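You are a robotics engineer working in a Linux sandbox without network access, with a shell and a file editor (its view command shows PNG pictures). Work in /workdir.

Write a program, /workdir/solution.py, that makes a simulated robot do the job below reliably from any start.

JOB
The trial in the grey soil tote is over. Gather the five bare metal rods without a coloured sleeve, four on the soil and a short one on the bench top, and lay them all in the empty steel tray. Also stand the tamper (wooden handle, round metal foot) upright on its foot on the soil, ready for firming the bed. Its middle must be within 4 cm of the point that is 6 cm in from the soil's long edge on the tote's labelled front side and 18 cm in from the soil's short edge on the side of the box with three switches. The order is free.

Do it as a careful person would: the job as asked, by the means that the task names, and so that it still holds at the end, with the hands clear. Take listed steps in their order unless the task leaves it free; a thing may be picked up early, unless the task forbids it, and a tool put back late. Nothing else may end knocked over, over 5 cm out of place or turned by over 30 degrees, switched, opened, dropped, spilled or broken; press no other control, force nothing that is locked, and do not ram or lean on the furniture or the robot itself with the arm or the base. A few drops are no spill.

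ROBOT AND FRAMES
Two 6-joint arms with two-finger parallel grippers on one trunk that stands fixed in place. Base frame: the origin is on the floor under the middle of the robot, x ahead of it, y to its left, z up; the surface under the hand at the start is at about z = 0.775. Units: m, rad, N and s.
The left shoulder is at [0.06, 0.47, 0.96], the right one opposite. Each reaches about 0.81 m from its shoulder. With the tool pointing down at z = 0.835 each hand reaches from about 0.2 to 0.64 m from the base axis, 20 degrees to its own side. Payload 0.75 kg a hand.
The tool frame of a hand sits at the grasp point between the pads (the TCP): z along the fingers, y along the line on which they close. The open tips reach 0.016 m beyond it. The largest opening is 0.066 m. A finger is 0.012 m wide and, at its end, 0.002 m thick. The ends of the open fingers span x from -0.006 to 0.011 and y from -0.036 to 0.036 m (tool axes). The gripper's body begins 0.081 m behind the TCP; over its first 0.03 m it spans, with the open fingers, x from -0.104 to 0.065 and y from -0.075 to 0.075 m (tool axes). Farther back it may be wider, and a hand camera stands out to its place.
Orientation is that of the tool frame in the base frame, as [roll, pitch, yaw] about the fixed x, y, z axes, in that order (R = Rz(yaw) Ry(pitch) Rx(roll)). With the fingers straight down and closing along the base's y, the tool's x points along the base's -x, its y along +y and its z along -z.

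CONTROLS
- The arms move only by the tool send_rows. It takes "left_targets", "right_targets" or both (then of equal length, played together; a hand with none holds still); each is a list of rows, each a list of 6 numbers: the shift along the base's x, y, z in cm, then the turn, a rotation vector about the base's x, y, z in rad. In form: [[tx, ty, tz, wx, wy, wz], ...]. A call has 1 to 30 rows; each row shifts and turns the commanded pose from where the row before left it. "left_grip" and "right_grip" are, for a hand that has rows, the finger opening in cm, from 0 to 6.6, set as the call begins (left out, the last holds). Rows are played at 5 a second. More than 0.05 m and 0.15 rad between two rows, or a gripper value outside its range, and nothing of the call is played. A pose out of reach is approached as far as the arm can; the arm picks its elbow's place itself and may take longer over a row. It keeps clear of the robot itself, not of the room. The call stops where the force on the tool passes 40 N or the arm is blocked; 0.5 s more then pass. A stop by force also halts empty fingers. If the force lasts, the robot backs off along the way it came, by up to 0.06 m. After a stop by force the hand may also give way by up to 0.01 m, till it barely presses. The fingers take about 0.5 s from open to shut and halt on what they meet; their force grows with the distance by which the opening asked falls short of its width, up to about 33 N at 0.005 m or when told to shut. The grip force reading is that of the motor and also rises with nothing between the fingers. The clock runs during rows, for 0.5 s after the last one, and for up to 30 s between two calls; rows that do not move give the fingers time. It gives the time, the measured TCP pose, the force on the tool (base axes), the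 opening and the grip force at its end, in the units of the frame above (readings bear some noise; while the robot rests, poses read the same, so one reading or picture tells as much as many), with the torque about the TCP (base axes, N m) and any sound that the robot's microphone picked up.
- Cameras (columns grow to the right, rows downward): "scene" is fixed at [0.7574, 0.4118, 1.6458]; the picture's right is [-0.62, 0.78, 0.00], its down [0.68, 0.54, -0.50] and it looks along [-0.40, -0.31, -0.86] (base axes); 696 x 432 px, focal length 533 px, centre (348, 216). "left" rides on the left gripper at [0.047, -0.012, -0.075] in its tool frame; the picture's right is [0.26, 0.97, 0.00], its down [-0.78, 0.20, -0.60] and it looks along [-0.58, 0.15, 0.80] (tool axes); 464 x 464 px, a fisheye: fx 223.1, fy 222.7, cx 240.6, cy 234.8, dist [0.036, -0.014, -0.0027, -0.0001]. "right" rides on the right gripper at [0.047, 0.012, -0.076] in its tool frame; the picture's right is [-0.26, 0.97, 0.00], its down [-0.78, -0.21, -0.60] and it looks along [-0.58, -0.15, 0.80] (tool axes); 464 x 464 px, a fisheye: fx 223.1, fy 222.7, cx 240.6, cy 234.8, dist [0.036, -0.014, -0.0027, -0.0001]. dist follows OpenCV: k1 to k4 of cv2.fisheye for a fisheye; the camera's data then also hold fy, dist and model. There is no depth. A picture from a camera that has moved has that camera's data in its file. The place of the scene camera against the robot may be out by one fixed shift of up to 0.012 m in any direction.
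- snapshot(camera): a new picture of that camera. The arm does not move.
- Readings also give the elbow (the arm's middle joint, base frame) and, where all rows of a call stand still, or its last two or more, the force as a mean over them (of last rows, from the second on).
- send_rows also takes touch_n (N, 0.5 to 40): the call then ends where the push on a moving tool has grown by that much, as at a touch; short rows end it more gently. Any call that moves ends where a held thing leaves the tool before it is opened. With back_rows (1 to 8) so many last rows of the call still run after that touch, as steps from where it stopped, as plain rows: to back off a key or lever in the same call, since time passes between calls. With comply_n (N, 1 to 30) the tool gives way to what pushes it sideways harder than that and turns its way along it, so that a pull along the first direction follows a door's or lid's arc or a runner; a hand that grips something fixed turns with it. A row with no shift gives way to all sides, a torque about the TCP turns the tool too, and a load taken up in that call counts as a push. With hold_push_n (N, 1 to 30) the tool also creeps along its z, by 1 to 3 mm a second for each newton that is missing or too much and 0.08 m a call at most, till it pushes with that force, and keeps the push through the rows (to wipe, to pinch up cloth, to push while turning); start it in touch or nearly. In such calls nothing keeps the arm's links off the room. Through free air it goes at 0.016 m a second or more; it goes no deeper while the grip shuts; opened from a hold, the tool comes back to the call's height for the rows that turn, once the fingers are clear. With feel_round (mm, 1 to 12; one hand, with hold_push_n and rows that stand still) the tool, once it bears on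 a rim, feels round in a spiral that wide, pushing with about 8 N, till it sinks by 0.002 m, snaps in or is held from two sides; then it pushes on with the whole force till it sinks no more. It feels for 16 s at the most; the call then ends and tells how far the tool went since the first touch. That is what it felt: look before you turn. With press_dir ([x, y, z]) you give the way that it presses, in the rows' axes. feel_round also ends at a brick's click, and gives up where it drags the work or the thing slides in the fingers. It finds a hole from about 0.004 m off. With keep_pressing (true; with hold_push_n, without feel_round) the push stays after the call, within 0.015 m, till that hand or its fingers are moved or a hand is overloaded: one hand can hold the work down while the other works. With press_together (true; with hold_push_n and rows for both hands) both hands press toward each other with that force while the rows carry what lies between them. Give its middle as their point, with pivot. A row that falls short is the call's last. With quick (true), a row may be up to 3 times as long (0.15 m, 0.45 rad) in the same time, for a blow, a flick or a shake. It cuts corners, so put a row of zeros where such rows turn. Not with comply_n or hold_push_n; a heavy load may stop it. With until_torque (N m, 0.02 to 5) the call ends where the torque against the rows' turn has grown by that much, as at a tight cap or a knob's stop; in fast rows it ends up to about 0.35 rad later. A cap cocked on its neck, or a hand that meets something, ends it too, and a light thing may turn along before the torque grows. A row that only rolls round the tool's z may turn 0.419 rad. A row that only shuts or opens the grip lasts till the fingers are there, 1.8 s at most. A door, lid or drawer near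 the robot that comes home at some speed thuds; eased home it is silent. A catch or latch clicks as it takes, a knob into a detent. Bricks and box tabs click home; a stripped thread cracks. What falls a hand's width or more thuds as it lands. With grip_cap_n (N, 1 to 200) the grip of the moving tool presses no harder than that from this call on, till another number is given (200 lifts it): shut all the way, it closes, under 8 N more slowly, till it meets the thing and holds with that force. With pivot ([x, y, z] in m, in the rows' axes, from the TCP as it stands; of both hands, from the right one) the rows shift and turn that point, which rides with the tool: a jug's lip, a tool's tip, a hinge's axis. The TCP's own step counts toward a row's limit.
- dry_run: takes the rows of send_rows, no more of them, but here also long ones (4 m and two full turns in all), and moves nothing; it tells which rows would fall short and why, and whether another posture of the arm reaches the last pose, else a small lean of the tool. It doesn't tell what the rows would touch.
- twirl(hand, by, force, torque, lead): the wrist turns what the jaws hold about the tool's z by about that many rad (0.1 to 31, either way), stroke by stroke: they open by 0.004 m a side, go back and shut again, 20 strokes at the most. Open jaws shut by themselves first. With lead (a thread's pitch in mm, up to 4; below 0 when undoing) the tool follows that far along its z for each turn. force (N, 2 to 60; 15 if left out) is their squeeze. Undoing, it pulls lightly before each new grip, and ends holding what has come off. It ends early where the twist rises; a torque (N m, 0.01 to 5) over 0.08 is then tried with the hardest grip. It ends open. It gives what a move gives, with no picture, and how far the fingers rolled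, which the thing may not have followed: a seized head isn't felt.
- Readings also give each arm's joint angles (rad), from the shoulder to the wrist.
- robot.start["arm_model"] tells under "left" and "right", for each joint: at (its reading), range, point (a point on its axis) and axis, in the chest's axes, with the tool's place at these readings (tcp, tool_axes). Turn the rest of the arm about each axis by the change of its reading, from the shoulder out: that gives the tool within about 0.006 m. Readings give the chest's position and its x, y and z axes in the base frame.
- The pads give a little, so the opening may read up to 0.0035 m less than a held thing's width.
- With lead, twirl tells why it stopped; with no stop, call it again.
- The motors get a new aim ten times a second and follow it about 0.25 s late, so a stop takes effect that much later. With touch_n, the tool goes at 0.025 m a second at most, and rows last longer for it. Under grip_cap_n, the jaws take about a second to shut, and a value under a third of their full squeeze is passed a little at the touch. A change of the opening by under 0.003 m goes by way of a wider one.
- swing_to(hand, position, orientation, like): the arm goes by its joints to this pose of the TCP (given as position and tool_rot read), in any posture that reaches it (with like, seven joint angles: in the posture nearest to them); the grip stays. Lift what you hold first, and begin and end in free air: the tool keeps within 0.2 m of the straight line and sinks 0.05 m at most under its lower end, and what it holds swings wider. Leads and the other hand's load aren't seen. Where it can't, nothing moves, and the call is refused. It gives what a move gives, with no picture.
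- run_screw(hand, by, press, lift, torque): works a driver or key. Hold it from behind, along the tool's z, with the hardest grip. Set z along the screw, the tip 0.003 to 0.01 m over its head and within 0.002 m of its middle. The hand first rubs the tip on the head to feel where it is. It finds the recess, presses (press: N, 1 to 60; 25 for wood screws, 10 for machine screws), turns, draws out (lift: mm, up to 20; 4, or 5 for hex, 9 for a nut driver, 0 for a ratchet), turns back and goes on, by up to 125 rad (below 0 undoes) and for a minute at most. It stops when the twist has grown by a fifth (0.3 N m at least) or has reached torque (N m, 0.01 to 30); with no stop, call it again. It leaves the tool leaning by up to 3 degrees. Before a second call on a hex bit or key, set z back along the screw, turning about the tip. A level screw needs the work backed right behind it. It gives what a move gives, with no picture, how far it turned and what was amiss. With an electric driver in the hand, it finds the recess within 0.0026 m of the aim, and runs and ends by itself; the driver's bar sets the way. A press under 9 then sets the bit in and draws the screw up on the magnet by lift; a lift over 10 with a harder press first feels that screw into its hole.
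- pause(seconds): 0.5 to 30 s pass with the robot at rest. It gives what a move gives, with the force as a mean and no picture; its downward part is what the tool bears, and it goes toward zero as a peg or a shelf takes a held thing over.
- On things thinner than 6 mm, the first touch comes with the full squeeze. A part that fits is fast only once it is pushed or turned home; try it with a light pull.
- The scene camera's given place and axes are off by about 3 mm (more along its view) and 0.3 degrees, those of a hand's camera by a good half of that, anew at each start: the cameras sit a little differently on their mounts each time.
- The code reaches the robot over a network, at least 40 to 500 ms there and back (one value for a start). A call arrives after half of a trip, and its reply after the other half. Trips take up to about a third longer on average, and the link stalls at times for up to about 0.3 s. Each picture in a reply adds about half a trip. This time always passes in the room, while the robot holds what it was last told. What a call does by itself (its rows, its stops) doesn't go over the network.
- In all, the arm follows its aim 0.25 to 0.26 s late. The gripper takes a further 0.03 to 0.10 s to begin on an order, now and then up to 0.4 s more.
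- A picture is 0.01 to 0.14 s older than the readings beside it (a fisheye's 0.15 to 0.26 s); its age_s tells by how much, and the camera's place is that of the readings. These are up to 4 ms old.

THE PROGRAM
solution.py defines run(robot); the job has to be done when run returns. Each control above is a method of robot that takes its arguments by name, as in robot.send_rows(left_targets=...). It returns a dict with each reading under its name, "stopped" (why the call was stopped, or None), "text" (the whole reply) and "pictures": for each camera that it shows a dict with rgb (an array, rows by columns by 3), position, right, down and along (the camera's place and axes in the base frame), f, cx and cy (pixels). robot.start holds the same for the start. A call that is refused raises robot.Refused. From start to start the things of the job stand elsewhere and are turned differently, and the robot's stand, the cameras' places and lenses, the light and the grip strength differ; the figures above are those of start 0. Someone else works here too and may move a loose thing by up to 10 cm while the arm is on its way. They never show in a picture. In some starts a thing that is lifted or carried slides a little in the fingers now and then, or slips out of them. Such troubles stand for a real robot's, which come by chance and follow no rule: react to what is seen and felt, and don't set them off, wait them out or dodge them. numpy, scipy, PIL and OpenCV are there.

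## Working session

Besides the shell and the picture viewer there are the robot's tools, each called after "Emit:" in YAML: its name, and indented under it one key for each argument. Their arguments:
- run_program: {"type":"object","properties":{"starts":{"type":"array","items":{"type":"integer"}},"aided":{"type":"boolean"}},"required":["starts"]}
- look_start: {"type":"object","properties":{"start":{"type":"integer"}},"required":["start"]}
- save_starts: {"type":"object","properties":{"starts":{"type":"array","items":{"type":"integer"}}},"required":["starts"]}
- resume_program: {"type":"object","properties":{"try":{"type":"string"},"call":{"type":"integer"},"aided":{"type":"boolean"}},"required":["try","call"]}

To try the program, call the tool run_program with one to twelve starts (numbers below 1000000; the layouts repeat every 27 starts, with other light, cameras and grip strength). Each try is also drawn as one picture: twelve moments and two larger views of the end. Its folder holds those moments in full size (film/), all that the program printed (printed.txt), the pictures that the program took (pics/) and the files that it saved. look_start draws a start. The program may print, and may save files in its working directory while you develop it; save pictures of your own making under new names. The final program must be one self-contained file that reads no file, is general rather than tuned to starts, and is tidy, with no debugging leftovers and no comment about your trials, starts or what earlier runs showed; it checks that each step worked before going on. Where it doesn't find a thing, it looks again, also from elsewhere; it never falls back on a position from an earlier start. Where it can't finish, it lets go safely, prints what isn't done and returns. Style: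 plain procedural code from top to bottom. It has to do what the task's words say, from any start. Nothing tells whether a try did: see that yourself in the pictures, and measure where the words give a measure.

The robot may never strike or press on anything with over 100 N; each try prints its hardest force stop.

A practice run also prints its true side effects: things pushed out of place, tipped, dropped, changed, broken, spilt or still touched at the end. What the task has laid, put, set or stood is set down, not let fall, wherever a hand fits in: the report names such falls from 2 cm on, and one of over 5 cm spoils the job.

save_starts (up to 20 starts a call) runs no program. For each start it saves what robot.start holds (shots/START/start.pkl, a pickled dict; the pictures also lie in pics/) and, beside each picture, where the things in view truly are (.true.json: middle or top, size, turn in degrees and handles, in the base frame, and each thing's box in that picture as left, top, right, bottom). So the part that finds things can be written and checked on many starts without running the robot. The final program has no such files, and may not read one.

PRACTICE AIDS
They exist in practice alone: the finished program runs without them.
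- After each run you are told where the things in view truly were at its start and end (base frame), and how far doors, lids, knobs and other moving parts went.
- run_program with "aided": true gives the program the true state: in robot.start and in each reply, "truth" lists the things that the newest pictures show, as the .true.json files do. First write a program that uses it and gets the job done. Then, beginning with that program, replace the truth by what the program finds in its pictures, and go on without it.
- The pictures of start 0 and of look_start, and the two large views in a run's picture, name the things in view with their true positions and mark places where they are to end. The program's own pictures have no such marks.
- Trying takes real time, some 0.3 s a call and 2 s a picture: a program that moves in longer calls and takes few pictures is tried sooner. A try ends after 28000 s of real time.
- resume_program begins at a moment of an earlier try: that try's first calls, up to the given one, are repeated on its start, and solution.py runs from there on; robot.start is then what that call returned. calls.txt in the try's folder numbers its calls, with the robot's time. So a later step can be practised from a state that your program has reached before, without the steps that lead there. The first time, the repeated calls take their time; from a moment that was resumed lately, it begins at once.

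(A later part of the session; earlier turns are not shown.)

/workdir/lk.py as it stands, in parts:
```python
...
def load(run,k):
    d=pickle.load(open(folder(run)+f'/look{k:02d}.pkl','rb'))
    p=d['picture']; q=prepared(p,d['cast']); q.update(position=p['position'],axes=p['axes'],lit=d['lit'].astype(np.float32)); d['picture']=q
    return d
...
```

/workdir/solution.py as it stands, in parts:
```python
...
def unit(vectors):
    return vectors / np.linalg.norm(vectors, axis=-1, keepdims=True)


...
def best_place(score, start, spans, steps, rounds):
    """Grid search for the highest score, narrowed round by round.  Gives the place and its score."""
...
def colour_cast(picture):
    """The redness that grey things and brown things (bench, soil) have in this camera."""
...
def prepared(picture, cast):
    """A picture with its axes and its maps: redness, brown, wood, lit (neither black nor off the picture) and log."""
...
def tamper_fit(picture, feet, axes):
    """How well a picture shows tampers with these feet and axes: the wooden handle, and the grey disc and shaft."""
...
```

View /workdir/runs/042_start4017/film.png

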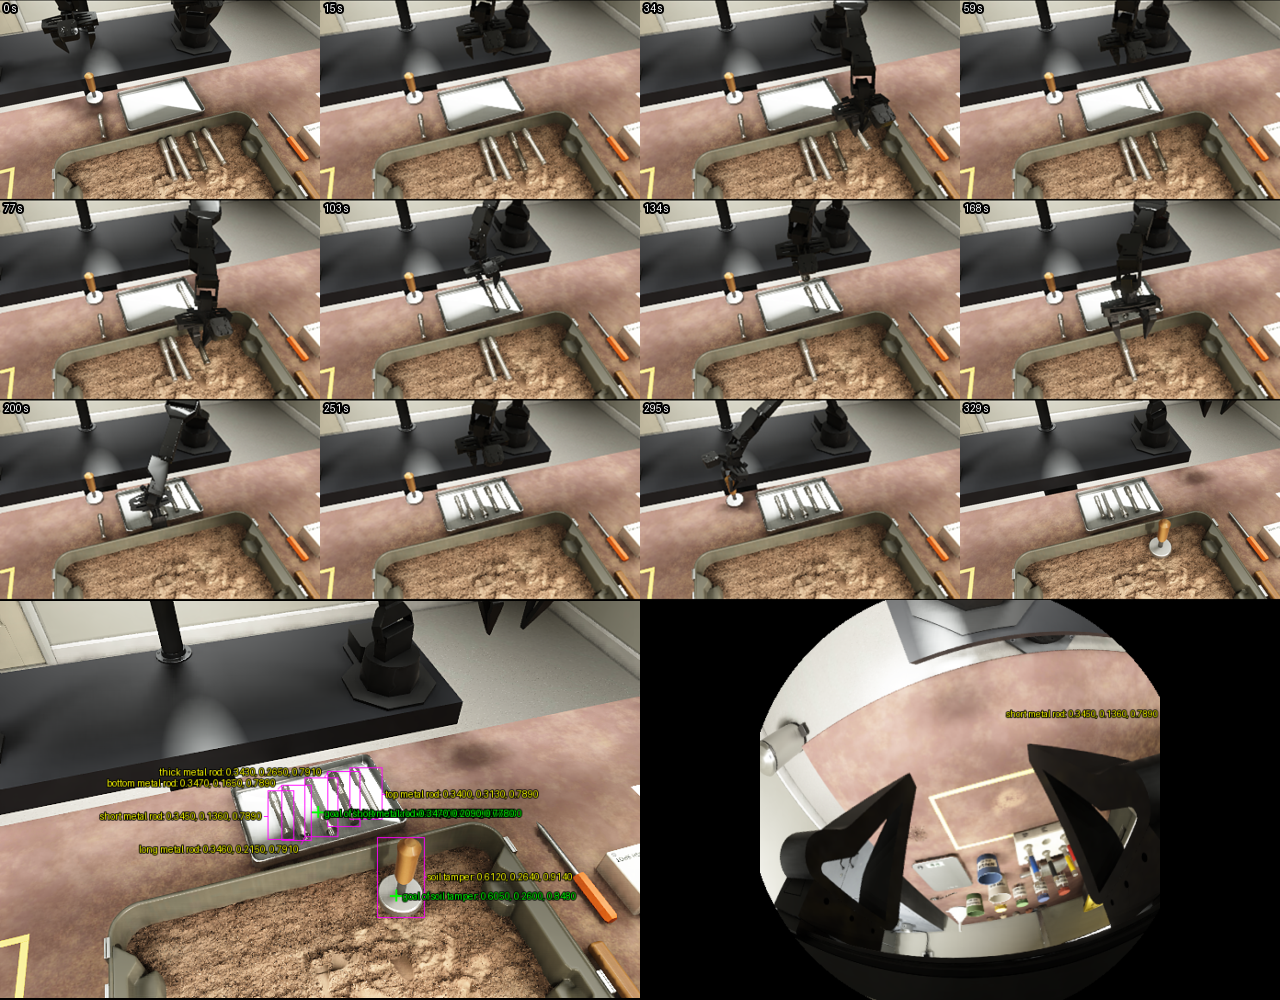

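View /workdir/runs/038_start4005/film.png

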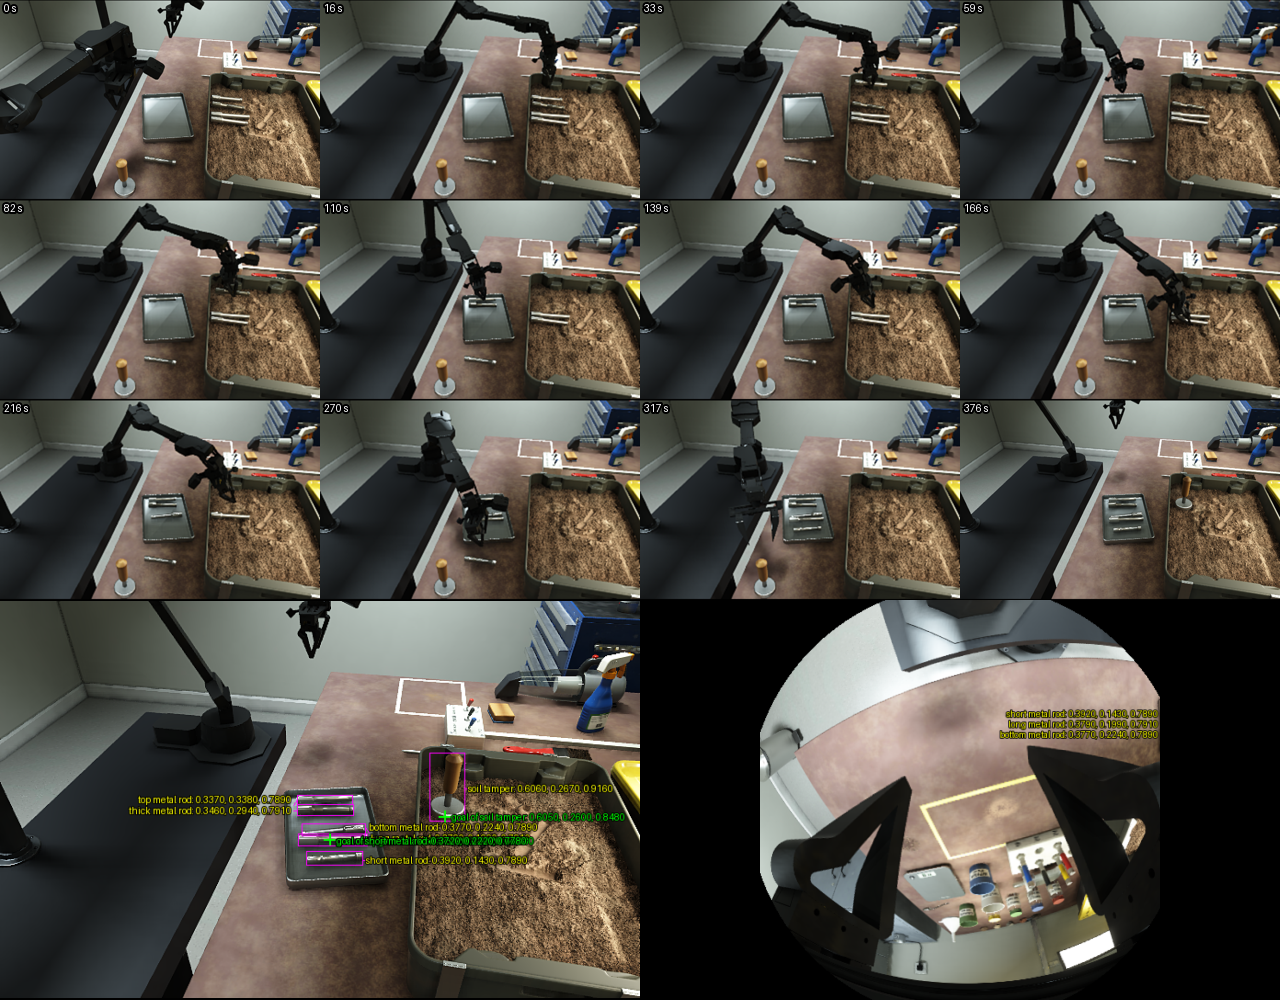

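View /workdir/runs/042_start4016/film.png

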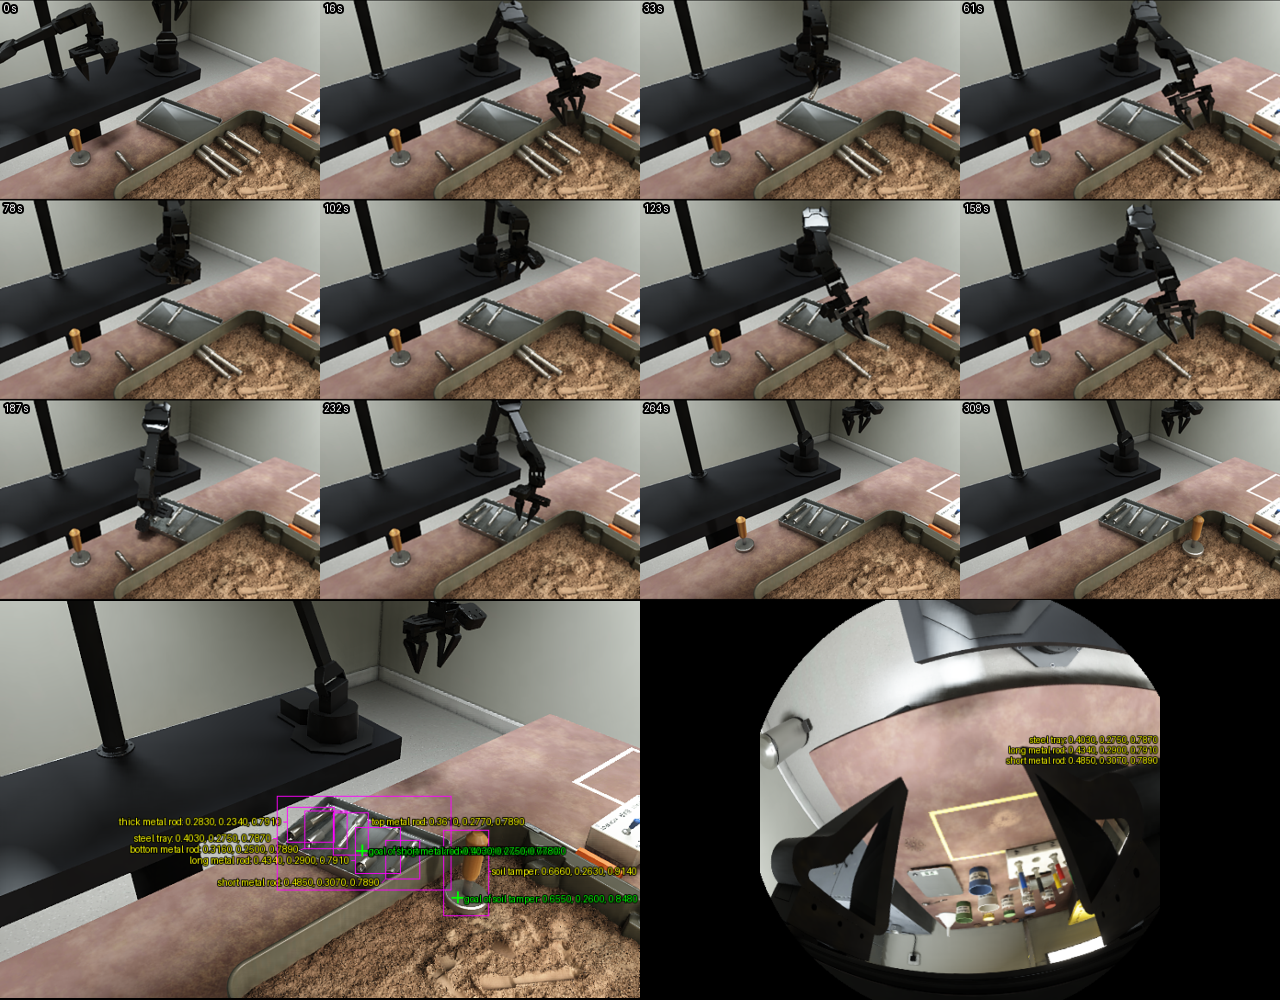

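```bash
cd /workdir && ls runs/038_start4005/pics | tail -8; python3 -c "
from PIL import Image
import glob
d='runs/038_start4005/pics/'
L=sorted(glob.glob(d+'*_left.png'))[-1]; S=sorted(glob.glob(d+'*_scene.png'))[-1]
W=Image.new('RGB',(1400,700))
W.paste(Image.open(L).convert('RGB').resize((700,700),Image.LANCZOS),(0,0))
W.paste(Image.open(S).convert('RGB').crop((420,140,560,280)).resize((700,700),Image.LANCZOS),(700,0))
W.save('/tmp/m4005.png')
"
```

```text
207_left.json
207_left.png
215_left.json
215_left.png
221_scene.json
221_scene.png
224_left.json
224_left.png
```

View /tmp/m4005.png

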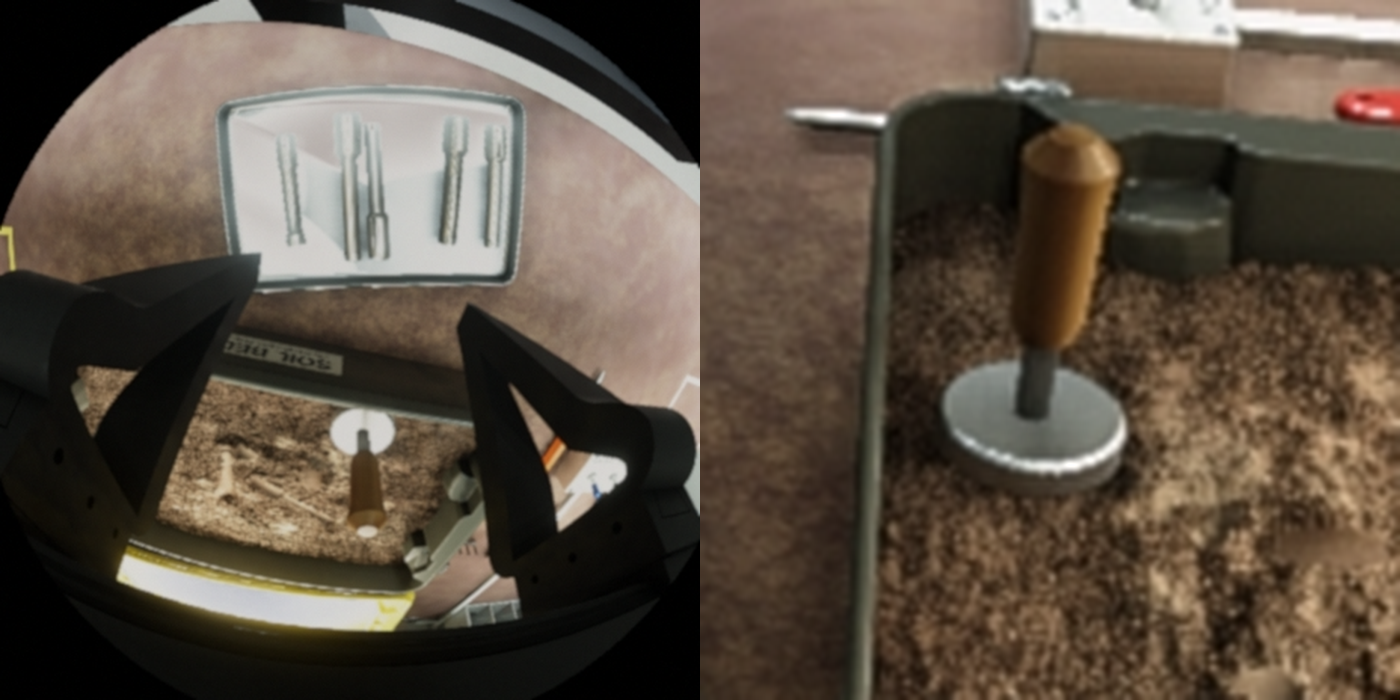

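```bash
cd /workdir && cat > /tmp/lean.py <<'EOF'
import json, glob, sys, numpy as np
from PIL import Image
sys.path.insert(0, '/workdir')
import final_v1 as S
for run, xy in (('038_start4005', (0.606, 0.267)), ('038_start4003', (0.611, 0.257)), ('042_start4017', (0.612, 0.264))):
    f = sorted(glob.glob(f'runs/{run}/pics/*_scene.png'))[-1]
    raw = json.load(open(f[:-3] + 'json')); raw['rgb'] = np.array(Image.open(f).convert('RGB'))
    pic = S.prepared(raw, S.colour_cast(raw))
    def score(p):
        axes = S.unit(np.c_[p[:, 2:], np.ones(len(p))])
        return sum(S.tamper_fit(pic, np.c_[p[:, :2], np.full(len(p), S.SOIL)], axes))
    p, q = S.best_place(score, (*xy, 0, 0), (0.016, 0.016, 0.24, 0.24), (0.004, 0.004, 0.04, 0.04), 3)
    print(run, np.round(p[:2], 3), 'lean deg', np.round(np.degrees(p[2:]), 1), round(float(q), 2))
EOF
python3 /tmp/lean.py; md5sum solution.py
```

```text
038_start4005 [0.614 0.287] lean deg [-2.3 -4. ] 0.83
038_start4003 [0.611 0.246] lean deg [ 1.7 -2.9] 0.91
042_start4017 [0.612 0.265] lean deg [-1.1  0.6] 0.84
56adf0b10f09dfdbb7c67d8fd1f288e9  solution.py
```

Emit:
run_program:
  starts: [4024,4025,4026,5103,5207,5311,5415,5519,5623,5727,5831,5935]
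  aided: false

```text
start 4024: the program ran to its end; ended at 267 s after 164 calls; force stops 0; side effects: none; picture: runs/043_start4024/film.png
truly, at the start (base frame, m): top metal rod middle [0.622, 0.306, 0.856], turned -87.0 degrees; steel tray top [0.363, 0.257, 0.778], turned -169.0 degrees; thick metal rod middle [0.625, 0.251, 0.857], turned -92.0 degrees; long metal rod middle [0.63, 0.19, 0.858], turned -86.0 degrees; bottom metal rod middle [0.626, 0.158, 0.857], turned -91.0 degrees; short metal rod middle [0.394, -0.017, 0.785], turned -90.0 degrees; soil tamper middle [0.363, -0.1, 0.842], turned -168.0 degrees; near soil patch top [0.605, 0.26, 0.848], turned -90.0 degrees; steel tray middle [0.363, 0.257, 0.787], turned -169.0 degrees
truly, at the end (base frame, m): top metal rod middle [0.263, 0.232, 0.789], turned -170.0 degrees; steel tray top [0.368, 0.259, 0.778], turned -169.0 degrees; thick metal rod middle [0.321, 0.252, 0.791], turned -169.0 degrees; long metal rod middle [0.364, 0.257, 0.791], turned 11.0 degrees; bottom metal rod middle [0.411, 0.272, 0.789], turned 11.0 degrees; short metal rod middle [0.463, 0.282, 0.789], turned -168.0 degrees; soil tamper middle [0.611, 0.264, 0.914], turned -126.0 degrees; near soil patch top [0.605, 0.26, 0.848], turned -90.0 degrees; steel tray middle [0.368, 0.259, 0.787], turned -169.0 degrees
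truly, parts that move: light bar switch turns from -18 (shut) to 18 (open) degrees: 18 at the start, 18 to 18 on the way, 18 at the end; high spot switch turns from -18 (shut) to 18 (open) degrees: 18 at the start, 18 to 18 on the way, 18 at the end
Done: the rods lie in the tray and the tamper stands on the soil.

start 4025: the program ran to its end; ended at 318 s after 178 calls; force stops 1, the hardest at 40 N; side effects: none; picture: runs/043_start4025/film.png
truly, at the start (base frame, m): top metal rod middle [0.672, 0.305, 0.856], turned -87.0 degrees; steel tray top [0.444, 0.221, 0.778], turned 106.0 degrees; thick metal rod middle [0.675, 0.251, 0.857], turned -92.0 degrees; long metal rod middle [0.681, 0.19, 0.858], turned -86.0 degrees; bottom metal rod middle [0.676, 0.157, 0.857], turned -91.0 degrees; short metal rod middle [0.444, -0.017, 0.785], turned -90.0 degrees; soil tamper middle [0.328, -0.012, 0.842], turned -102.0 degrees; near soil patch top [0.655, 0.26, 0.848], turned -90.0 degrees; steel tray middle [0.444, 0.221, 0.787], turned 106.0 degrees
truly, at the end (base frame, m): top metal rod middle [0.42, 0.307, 0.789], turned 106.0 degrees; steel tray top [0.443, 0.221, 0.778], turned 106.0 degrees; thick metal rod middle [0.427, 0.28, 0.791], turned -67.0 degrees; long metal rod middle [0.442, 0.233, 0.791], turned -74.0 degrees; bottom metal rod middle [0.455, 0.205, 0.789], turned 97.0 degrees; short metal rod middle [0.462, 0.153, 0.789], turned 107.0 degrees; soil tamper middle [0.661, 0.261, 0.914], turned -76.0 degrees; near soil patch top [0.655, 0.26, 0.848], turned -90.0 degrees
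truly, parts that move: high spot switch turns from -18 (shut) to 18 (open) degrees: 18 at the start, 18 to 18 on the way, 18 at the end
Done: the rods lie in the tray and the tamper stands on the soil.

start 4026: the program ran to its end; ended at 300 s after 167 calls; force stops 0; side effects: none; picture: runs/043_start4026/film.png
truly, at the start (base frame, m): top metal rod middle [0.672, 0.306, 0.856], turned -87.0 degrees; steel tray top [0.395, 0.267, 0.778], turned 19.0 degrees; thick metal rod middle [0.675, 0.251, 0.857], turned -92.0 degrees; long metal rod middle [0.68, 0.19, 0.858], turned -86.0 degrees; bottom metal rod middle [0.676, 0.158, 0.857], turned -91.0 degrees; short metal rod middle [0.444, -0.017, 0.785], turned -90.0 degrees; soil tamper middle [0.331, -0.06, 0.842], turned -80.0 degrees; near soil patch top [0.655, 0.26, 0.848], turned -90.0 degrees; steel tray middle [0.395, 0.267, 0.787], turned 19.0 degrees
truly, at the end (base frame, m): top metal rod middle [0.301, 0.233, 0.789], turned 20.0 degrees; steel tray top [0.395, 0.268, 0.778], turned 19.0 degrees; thick metal rod middle [0.349, 0.25, 0.791], turned 19.0 degrees; long metal rod middle [0.4, 0.266, 0.791], turned 18.0 degrees; bottom metal rod middle [0.445, 0.28, 0.789], turned 19.0 degrees; short metal rod middle [0.478, 0.295, 0.789], turned -161.0 degrees; soil tamper middle [0.655, 0.263, 0.914], turned -18.0 degrees; near soil patch top [0.655, 0.26, 0.848], turned -90.0 degrees; steel tray middle [0.395, 0.268, 0.787], turned 19.0 degrees
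truly, parts that move: high spot switch turns from -18 (shut) to 18 (open) degrees: 18 at the start, 18 to 18 on the way, 18 at the end; light bar switch turns from -18 (shut) to 18 (open) degrees: 18 at the start, 18 to 18 on the way, 18 at the end
Done: the rods lie in the tray and the tamper stands on the soil.

start 5103: the program ran to its end; ended at 278 s after 167 calls; force stops 0; side effects: none; picture: runs/043_start5103/film.png
truly, at the start (base frame, m): top metal rod middle [0.622, 0.256, 0.856], turned -87.0 degrees; steel tray top [0.35, 0.157, 0.778], turned -70.0 degrees; thick metal rod middle [0.625, 0.201, 0.857], turned -92.0 degrees; long metal rod middle [0.63, 0.14, 0.858], turned -86.0 degrees; bottom metal rod middle [0.626, 0.108, 0.857], turned -91.0 degrees; short metal rod middle [0.394, -0.067, 0.785], turned -90.0 degrees; soil tamper middle [0.266, -0.117, 0.842], turned 110.0 degrees; near soil patch top [0.605, 0.21, 0.848], turned -90.0 degrees; steel tray middle [0.35, 0.157, 0.787], turned -70.0 degrees
truly, at the end (base frame, m): top metal rod middle [0.31, 0.27, 0.789], turned 75.0 degrees; steel tray top [0.347, 0.162, 0.778], turned -70.0 degrees; thick metal rod middle [0.333, 0.212, 0.791], turned 108.0 degrees; long metal rod middle [0.349, 0.16, 0.791], turned 110.0 degrees; bottom metal rod middle [0.367, 0.115, 0.789], turned 109.0 degrees; short metal rod middle [0.378, 0.075, 0.789], turned -71.0 degrees; soil tamper middle [0.609, 0.206, 0.914], turned 155.0 degrees; near soil patch top [0.605, 0.21, 0.848], turned -90.0 degrees
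truly, parts that move: high spot switch turns from -18 (shut) to 18 (open) degrees: 18 at the start, 18 to 18 on the way, 18 at the end; light bar switch turns from -18 (shut) to 18 (open) degrees: 18 at the start, 18 to 18 on the way, 18 at the end
Done: the rods lie in the tray and the tamper stands on the soil.

start 5207: the program ran to its end; ended at 309 s after 167 calls; force stops 1, the hardest at 40 N; side effects: none; picture: runs/043_start5207/film.png
truly, at the start (base frame, m): top metal rod middle [0.622, 0.306, 0.856], turned -87.0 degrees; steel tray top [0.328, 0.272, 0.778], turned -82.0 degrees; thick metal rod middle [0.625, 0.251, 0.857], turned -92.0 degrees; long metal rod middle [0.63, 0.19, 0.858], turned -86.0 degrees; bottom metal rod middle [0.626, 0.158, 0.857], turned -91.0 degrees; short metal rod middle [0.394, -0.017, 0.785], turned -90.0 degrees; soil tamper middle [0.393, 0.058, 0.842], turned 175.0 degrees; near soil patch top [0.605, 0.26, 0.848], turned -90.0 degrees; steel tray middle [0.328, 0.272, 0.787], turned -82.0 degrees; sleeved rod middle [0.71, -0.47, 0.855], turned 60.0 degrees; sleeved rod middle [0.71, -0.35, 0.855], turned -40.0 degrees; sleeved rod middle [0.77, -0.47, 0.855], turned -100.0 degrees; sleeved rod middle [0.77, -0.41, 0.855], turned -150.0 degrees; rod rack middle [0.74, -0.38, 0.796], turned -90.0 degrees; sleeved rod middle [0.77, -0.35, 0.855], turned 160.0 degrees
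truly, at the end (base frame, m): top metal rod middle [0.329, 0.268, 0.789], turned -84.0 degrees; steel tray top [0.329, 0.267, 0.778], turned -81.0 degrees; thick metal rod middle [0.319, 0.321, 0.791], turned -82.0 degrees; long metal rod middle [0.313, 0.379, 0.791], turned 98.0 degrees; bottom metal rod middle [0.331, 0.229, 0.789], turned 94.0 degrees; short metal rod middle [0.338, 0.177, 0.789], turned -82.0 degrees; soil tamper middle [0.611, 0.266, 0.914], turned -155.0 degrees; near soil patch top [0.605, 0.26, 0.848], turned -90.0 degrees; steel tray middle [0.329, 0.267, 0.787], turned -81.0 degrees
truly, parts that move: high spot switch turns from -18 (shut) to 18 (open) degrees: 18 at the start, 18 to 18 on the way, 18 at the end; light bar switch turns from -18 (shut) to 18 (open) degrees: 18 at the start, 18 to 18 on the way, 18 at the end
Done: the rods lie in the tray and the tamper stands on the soil.

start 5311: the program ran to its end; ended at 314 s after 183 calls; force stops 0; side effects: none; picture: runs/043_start5311/film.png
truly, at the start (base frame, m): top metal rod middle [0.622, 0.306, 0.856], turned -87.0 degrees; steel tray top [0.368, 0.167, 0.778], turned 29.0 degrees; thick metal rod middle [0.625, 0.251, 0.857], turned -92.0 degrees; long metal rod middle [0.63, 0.19, 0.858], turned -86.0 degrees; bottom metal rod middle [0.626, 0.158, 0.857], turned -91.0 degrees; short metal rod middle [0.394, -0.017, 0.785], turned -90.0 degrees; soil tamper middle [0.352, -0.085, 0.842], turned 162.0 degrees; near soil patch top [0.605, 0.26, 0.848], turned -90.0 degrees; steel tray middle [0.368, 0.167, 0.787], turned 29.0 degrees
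truly, at the end (base frame, m): top metal rod middle [0.445, 0.21, 0.789], turned -153.0 degrees; steel tray top [0.368, 0.169, 0.778], turned 30.0 degrees; thick metal rod middle [0.394, 0.183, 0.791], turned -152.0 degrees; long metal rod middle [0.333, 0.143, 0.79], turned 29.0 degrees; bottom metal rod middle [0.291, 0.12, 0.789], turned 30.0 degrees; short metal rod middle [0.359, 0.165, 0.789], turned -149.0 degrees; soil tamper middle [0.608, 0.26, 0.914], turned -155.0 degrees; near soil patch top [0.605, 0.26, 0.848], turned -90.0 degrees
truly, parts that move: high spot switch turns from -18 (shut) to 18 (open) degrees: 18 at the start, 18 to 18 on the way, 18 at the end; light bar switch turns from -18 (shut) to 18 (open) degrees: 18 at the start, 18 to 18 on the way, 18 at the end
Done: the rods lie in the tray and the tamper stands on the soil.

start 5415: the program ran to its end; ended at 290 s after 173 calls; force stops 1, the hardest at 40 N; side effects: none; picture: runs/043_start5415/film.png
truly, at the start (base frame, m): top metal rod middle [0.622, 0.305, 0.856], turned -87.0 degrees; steel tray top [0.345, 0.185, 0.778], turned 112.0 degrees; thick metal rod middle [0.625, 0.251, 0.857], turned -92.0 degrees; long metal rod middle [0.631, 0.19, 0.858], turned -86.0 degrees; bottom metal rod middle [0.626, 0.157, 0.857], turned -91.0 degrees; short metal rod middle [0.394, -0.017, 0.785], turned -90.0 degrees; soil tamper middle [0.268, -0.061, 0.842], turned 1.0 degrees; near soil patch top [0.605, 0.26, 0.848], turned -90.0 degrees; steel tray middle [0.345, 0.185, 0.787], turned 112.0 degrees
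truly, at the end (base frame, m): top metal rod middle [0.299, 0.283, 0.789], turned -68.0 degrees; steel tray top [0.346, 0.183, 0.778], turned 112.0 degrees; thick metal rod middle [0.318, 0.226, 0.791], turned -68.0 degrees; long metal rod middle [0.342, 0.182, 0.791], turned 111.0 degrees; bottom metal rod middle [0.353, 0.156, 0.789], turned -51.0 degrees; short metal rod middle [0.372, 0.101, 0.789], turned 112.0 degrees; soil tamper middle [0.609, 0.263, 0.915], turned 51.0 degrees; near soil patch top [0.605, 0.26, 0.848], turned -90.0 degrees
truly, parts that move: high spot switch turns from -18 (shut) to 18 (open) degrees: 18 at the start, 18 to 18 on the way, 18 at the end; light bar switch turns from -18 (shut) to 18 (open) degrees: 18 at the start, 18 to 18 on the way, 18 at the end
Done: the rods lie in the tray and the tamper stands on the soil.

start 5519: the program ran to its end; ended at 293 s after 172 calls; force stops 0; side effects: none; picture: runs/043_start5519/film.png
truly, at the start (base frame, m): top metal rod middle [0.622, 0.256, 0.856], turned -87.0 degrees; steel tray top [0.325, 0.285, 0.778], turned 101.0 degrees; thick metal rod middle [0.625, 0.201, 0.857], turned -92.0 degrees; long metal rod middle [0.63, 0.14, 0.858], turned -86.0 degrees; bottom metal rod middle [0.626, 0.108, 0.857], turned -91.0 degrees; short metal rod middle [0.394, -0.067, 0.785], turned -90.0 degrees; soil tamper middle [0.39, -0.13, 0.842], turned -1.0 degrees; near soil patch top [0.605, 0.21, 0.848], turned -90.0 degrees; steel tray middle [0.325, 0.285, 0.787], turned 101.0 degrees
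truly, at the end (base frame, m): top metal rod middle [0.325, 0.303, 0.789], turned -78.0 degrees; steel tray top [0.326, 0.278, 0.778], turned 101.0 degrees; thick metal rod middle [0.317, 0.362, 0.791], turned 101.0 degrees; long metal rod middle [0.337, 0.224, 0.79], turned 100.0 degrees; bottom metal rod middle [0.346, 0.168, 0.789], turned 99.0 degrees; short metal rod middle [0.329, 0.281, 0.789], turned -80.0 degrees; soil tamper middle [0.616, 0.211, 0.914], turned 38.0 degrees; near soil patch top [0.605, 0.21, 0.848], turned -90.0 degrees; steel tray middle [0.326, 0.278, 0.787], turned 101.0 degrees
truly, parts that move: high spot switch turns from -18 (shut) to 18 (open) degrees: 18 at the start, 18 to 18 on the way, 18 at the end; light bar switch turns from -18 (shut) to 18 (open) degrees: 18 at the start, 18 to 18 on the way, 18 at the end
Done: the rods lie in the tray and the tamper stands on the soil.

start 5623: the program ran to its end; ended at 321 s after 172 calls; force stops 0; side effects: none; picture: runs/043_start5623/film.png
truly, at the start (base frame, m): top metal rod middle [0.622, 0.305, 0.856], turned -87.0 degrees; steel tray top [0.416, 0.216, 0.778], turned 95.0 degrees; thick metal rod middle [0.625, 0.251, 0.857], turned -92.0 degrees; long metal rod middle [0.631, 0.19, 0.858], turned -86.0 degrees; bottom metal rod middle [0.626, 0.157, 0.857], turned -91.0 degrees; short metal rod middle [0.394, -0.017, 0.785], turned -90.0 degrees; soil tamper middle [0.276, -0.104, 0.842], turned 160.0 degrees; near soil patch top [0.605, 0.26, 0.848], turned -90.0 degrees; steel tray middle [0.416, 0.216, 0.787], turned 95.0 degrees
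truly, at the end (base frame, m): top metal rod middle [0.409, 0.321, 0.789], turned -86.0 degrees; steel tray top [0.416, 0.209, 0.778], turned 95.0 degrees; thick metal rod middle [0.41, 0.273, 0.791], turned -84.0 degrees; long metal rod middle [0.422, 0.237, 0.791], turned -58.0 degrees; bottom metal rod middle [0.429, 0.183, 0.789], turned -84.0 degrees; short metal rod middle [0.42, 0.143, 0.789], turned 96.0 degrees; soil tamper middle [0.608, 0.264, 0.914], turned -150.0 degrees; near soil patch top [0.605, 0.26, 0.848], turned -90.0 degrees
truly, parts that move: high spot switch turns from -18 (shut) to 18 (open) degrees: 18 at the start, 18 to 18 on the way, 18 at the end; light bar switch turns from -18 (shut) to 18 (open) degrees: 18 at the start, 18 to 18 on the way, 18 at the end
Done: the rods lie in the tray and the tamper stands on the soil.

start 5727: the program ran to its end; ended at 291 s after 172 calls; force stops 0; side effects: none; picture: runs/043_start5727/film.png
truly, at the start (base frame, m): top metal rod middle [0.672, 0.305, 0.856], turned -87.0 degrees; steel tray top [0.395, 0.267, 0.778], turned 19.0 degrees; thick metal rod middle [0.675, 0.251, 0.857], turned -92.0 degrees; long metal rod middle [0.681, 0.19, 0.858], turned -86.0 degrees; bottom metal rod middle [0.676, 0.157, 0.857], turned -91.0 degrees; short metal rod middle [0.444, -0.017, 0.785], turned -90.0 degrees; soil tamper middle [0.331, -0.06, 0.842], turned -80.0 degrees; near soil patch top [0.655, 0.26, 0.848], turned -90.0 degrees; steel tray middle [0.395, 0.267, 0.787], turned 19.0 degrees
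truly, at the end (base frame, m): top metal rod middle [0.313, 0.241, 0.789], turned 15.0 degrees; steel tray top [0.396, 0.268, 0.778], turned 19.0 degrees; thick metal rod middle [0.357, 0.255, 0.791], turned 18.0 degrees; long metal rod middle [0.401, 0.271, 0.791], turned 18.0 degrees; bottom metal rod middle [0.444, 0.283, 0.789], turned 20.0 degrees; short metal rod middle [0.466, 0.288, 0.789], turned 19.0 degrees; soil tamper middle [0.659, 0.262, 0.915], turned -43.0 degrees; near soil patch top [0.655, 0.26, 0.848], turned -90.0 degrees; steel tray middle [0.396, 0.268, 0.787], turned 19.0 degrees
truly, parts that move: high spot switch turns from -18 (shut) to 18 (open) degrees: 18 at the start, 18 to 18 on the way, 18 at the end; light bar switch turns from -18 (shut) to 18 (open) degrees: 18 at the start, 18 to 18 on the way, 18 at the end
Done: the rods lie in the tray and the tamper stands on the soil.

start 5831: the program ran to its end; ended at 276 s after 166 calls; force stops 0; side effects: none; picture: runs/043_start5831/film.png
truly, at the start (base frame, m): top metal rod middle [0.622, 0.255, 0.856], turned -87.0 degrees; steel tray top [0.387, 0.183, 0.778], turned 113.0 degrees; thick metal rod middle [0.625, 0.201, 0.857], turned -92.0 degrees; long metal rod middle [0.63, 0.14, 0.858], turned -86.0 degrees; bottom metal rod middle [0.626, 0.107, 0.857], turned -91.0 degrees; short metal rod middle [0.394, -0.067, 0.785], turned -90.0 degrees; soil tamper middle [0.351, -0.16, 0.842], turned -178.0 degrees; near soil patch top [0.605, 0.21, 0.848], turned -90.0 degrees; steel tray middle [0.387, 0.183, 0.787], turned 113.0 degrees
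truly, at the end (base frame, m): top metal rod middle [0.339, 0.296, 0.789], turned 104.0 degrees; steel tray top [0.386, 0.185, 0.778], turned 113.0 degrees; thick metal rod middle [0.366, 0.241, 0.791], turned -46.0 degrees; long metal rod middle [0.384, 0.187, 0.791], turned -67.0 degrees; bottom metal rod middle [0.399, 0.158, 0.789], turned -57.0 degrees; short metal rod middle [0.421, 0.103, 0.789], turned -66.0 degrees; soil tamper middle [0.609, 0.21, 0.914], turned -156.0 degrees; near soil patch top [0.605, 0.21, 0.848], turned -90.0 degrees
truly, parts that move: high spot switch turns from -18 (shut) to 18 (open) degrees: 18 at the start, 18 to 18 on the way, 18 at the end; light bar switch turns from -18 (shut) to 18 (open) degrees: 18 at the start, 18 to 18 on the way, 18 at the end
Done: the rods lie in the tray and the tamper stands on the soil.

start 5935: the program ran to its end; ended at 289 s after 175 calls; force stops 0; side effects: none; picture: runs/043_start5935/film.png
truly, at the start (base frame, m): top metal rod middle [0.622, 0.256, 0.856], turned -87.0 degrees; steel tray top [0.363, 0.213, 0.778], turned -81.0 degrees; thick metal rod middle [0.625, 0.201, 0.857], turned -92.0 degrees; long metal rod middle [0.63, 0.14, 0.858], turned -86.0 degrees; bottom metal rod middle [0.626, 0.108, 0.857], turned -91.0 degrees; short metal rod middle [0.394, -0.067, 0.785], turned -90.0 degrees; soil tamper middle [0.272, -0.057, 0.842], turned 19.0 degrees; near soil patch top [0.605, 0.21, 0.848], turned -90.0 degrees; steel tray middle [0.363, 0.213, 0.787], turned -81.0 degrees
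truly, at the end (base frame, m): top metal rod middle [0.355, 0.316, 0.789], turned -80.0 degrees; steel tray top [0.364, 0.21, 0.778], turned -81.0 degrees; thick metal rod middle [0.359, 0.267, 0.791], turned -82.0 degrees; long metal rod middle [0.368, 0.214, 0.791], turned 99.0 degrees; bottom metal rod middle [0.381, 0.161, 0.789], turned -81.0 degrees; short metal rod middle [0.381, 0.122, 0.789], turned 102.0 degrees; soil tamper middle [0.611, 0.211, 0.914], turned 61.0 degrees; near soil patch top [0.605, 0.21, 0.848], turned -90.0 degrees
truly, parts that move: high spot switch turns from -18 (shut) to 18 (open) degrees: 18 at the start, 18 to 18 on the way, 18 at the end; light bar switch turns from -18 (shut) to 18 (open) degrees: 18 at the start, 18 to 18 on the way, 18 at the end
Done: the rods lie in the tray and the tamper stands on the soil.
```

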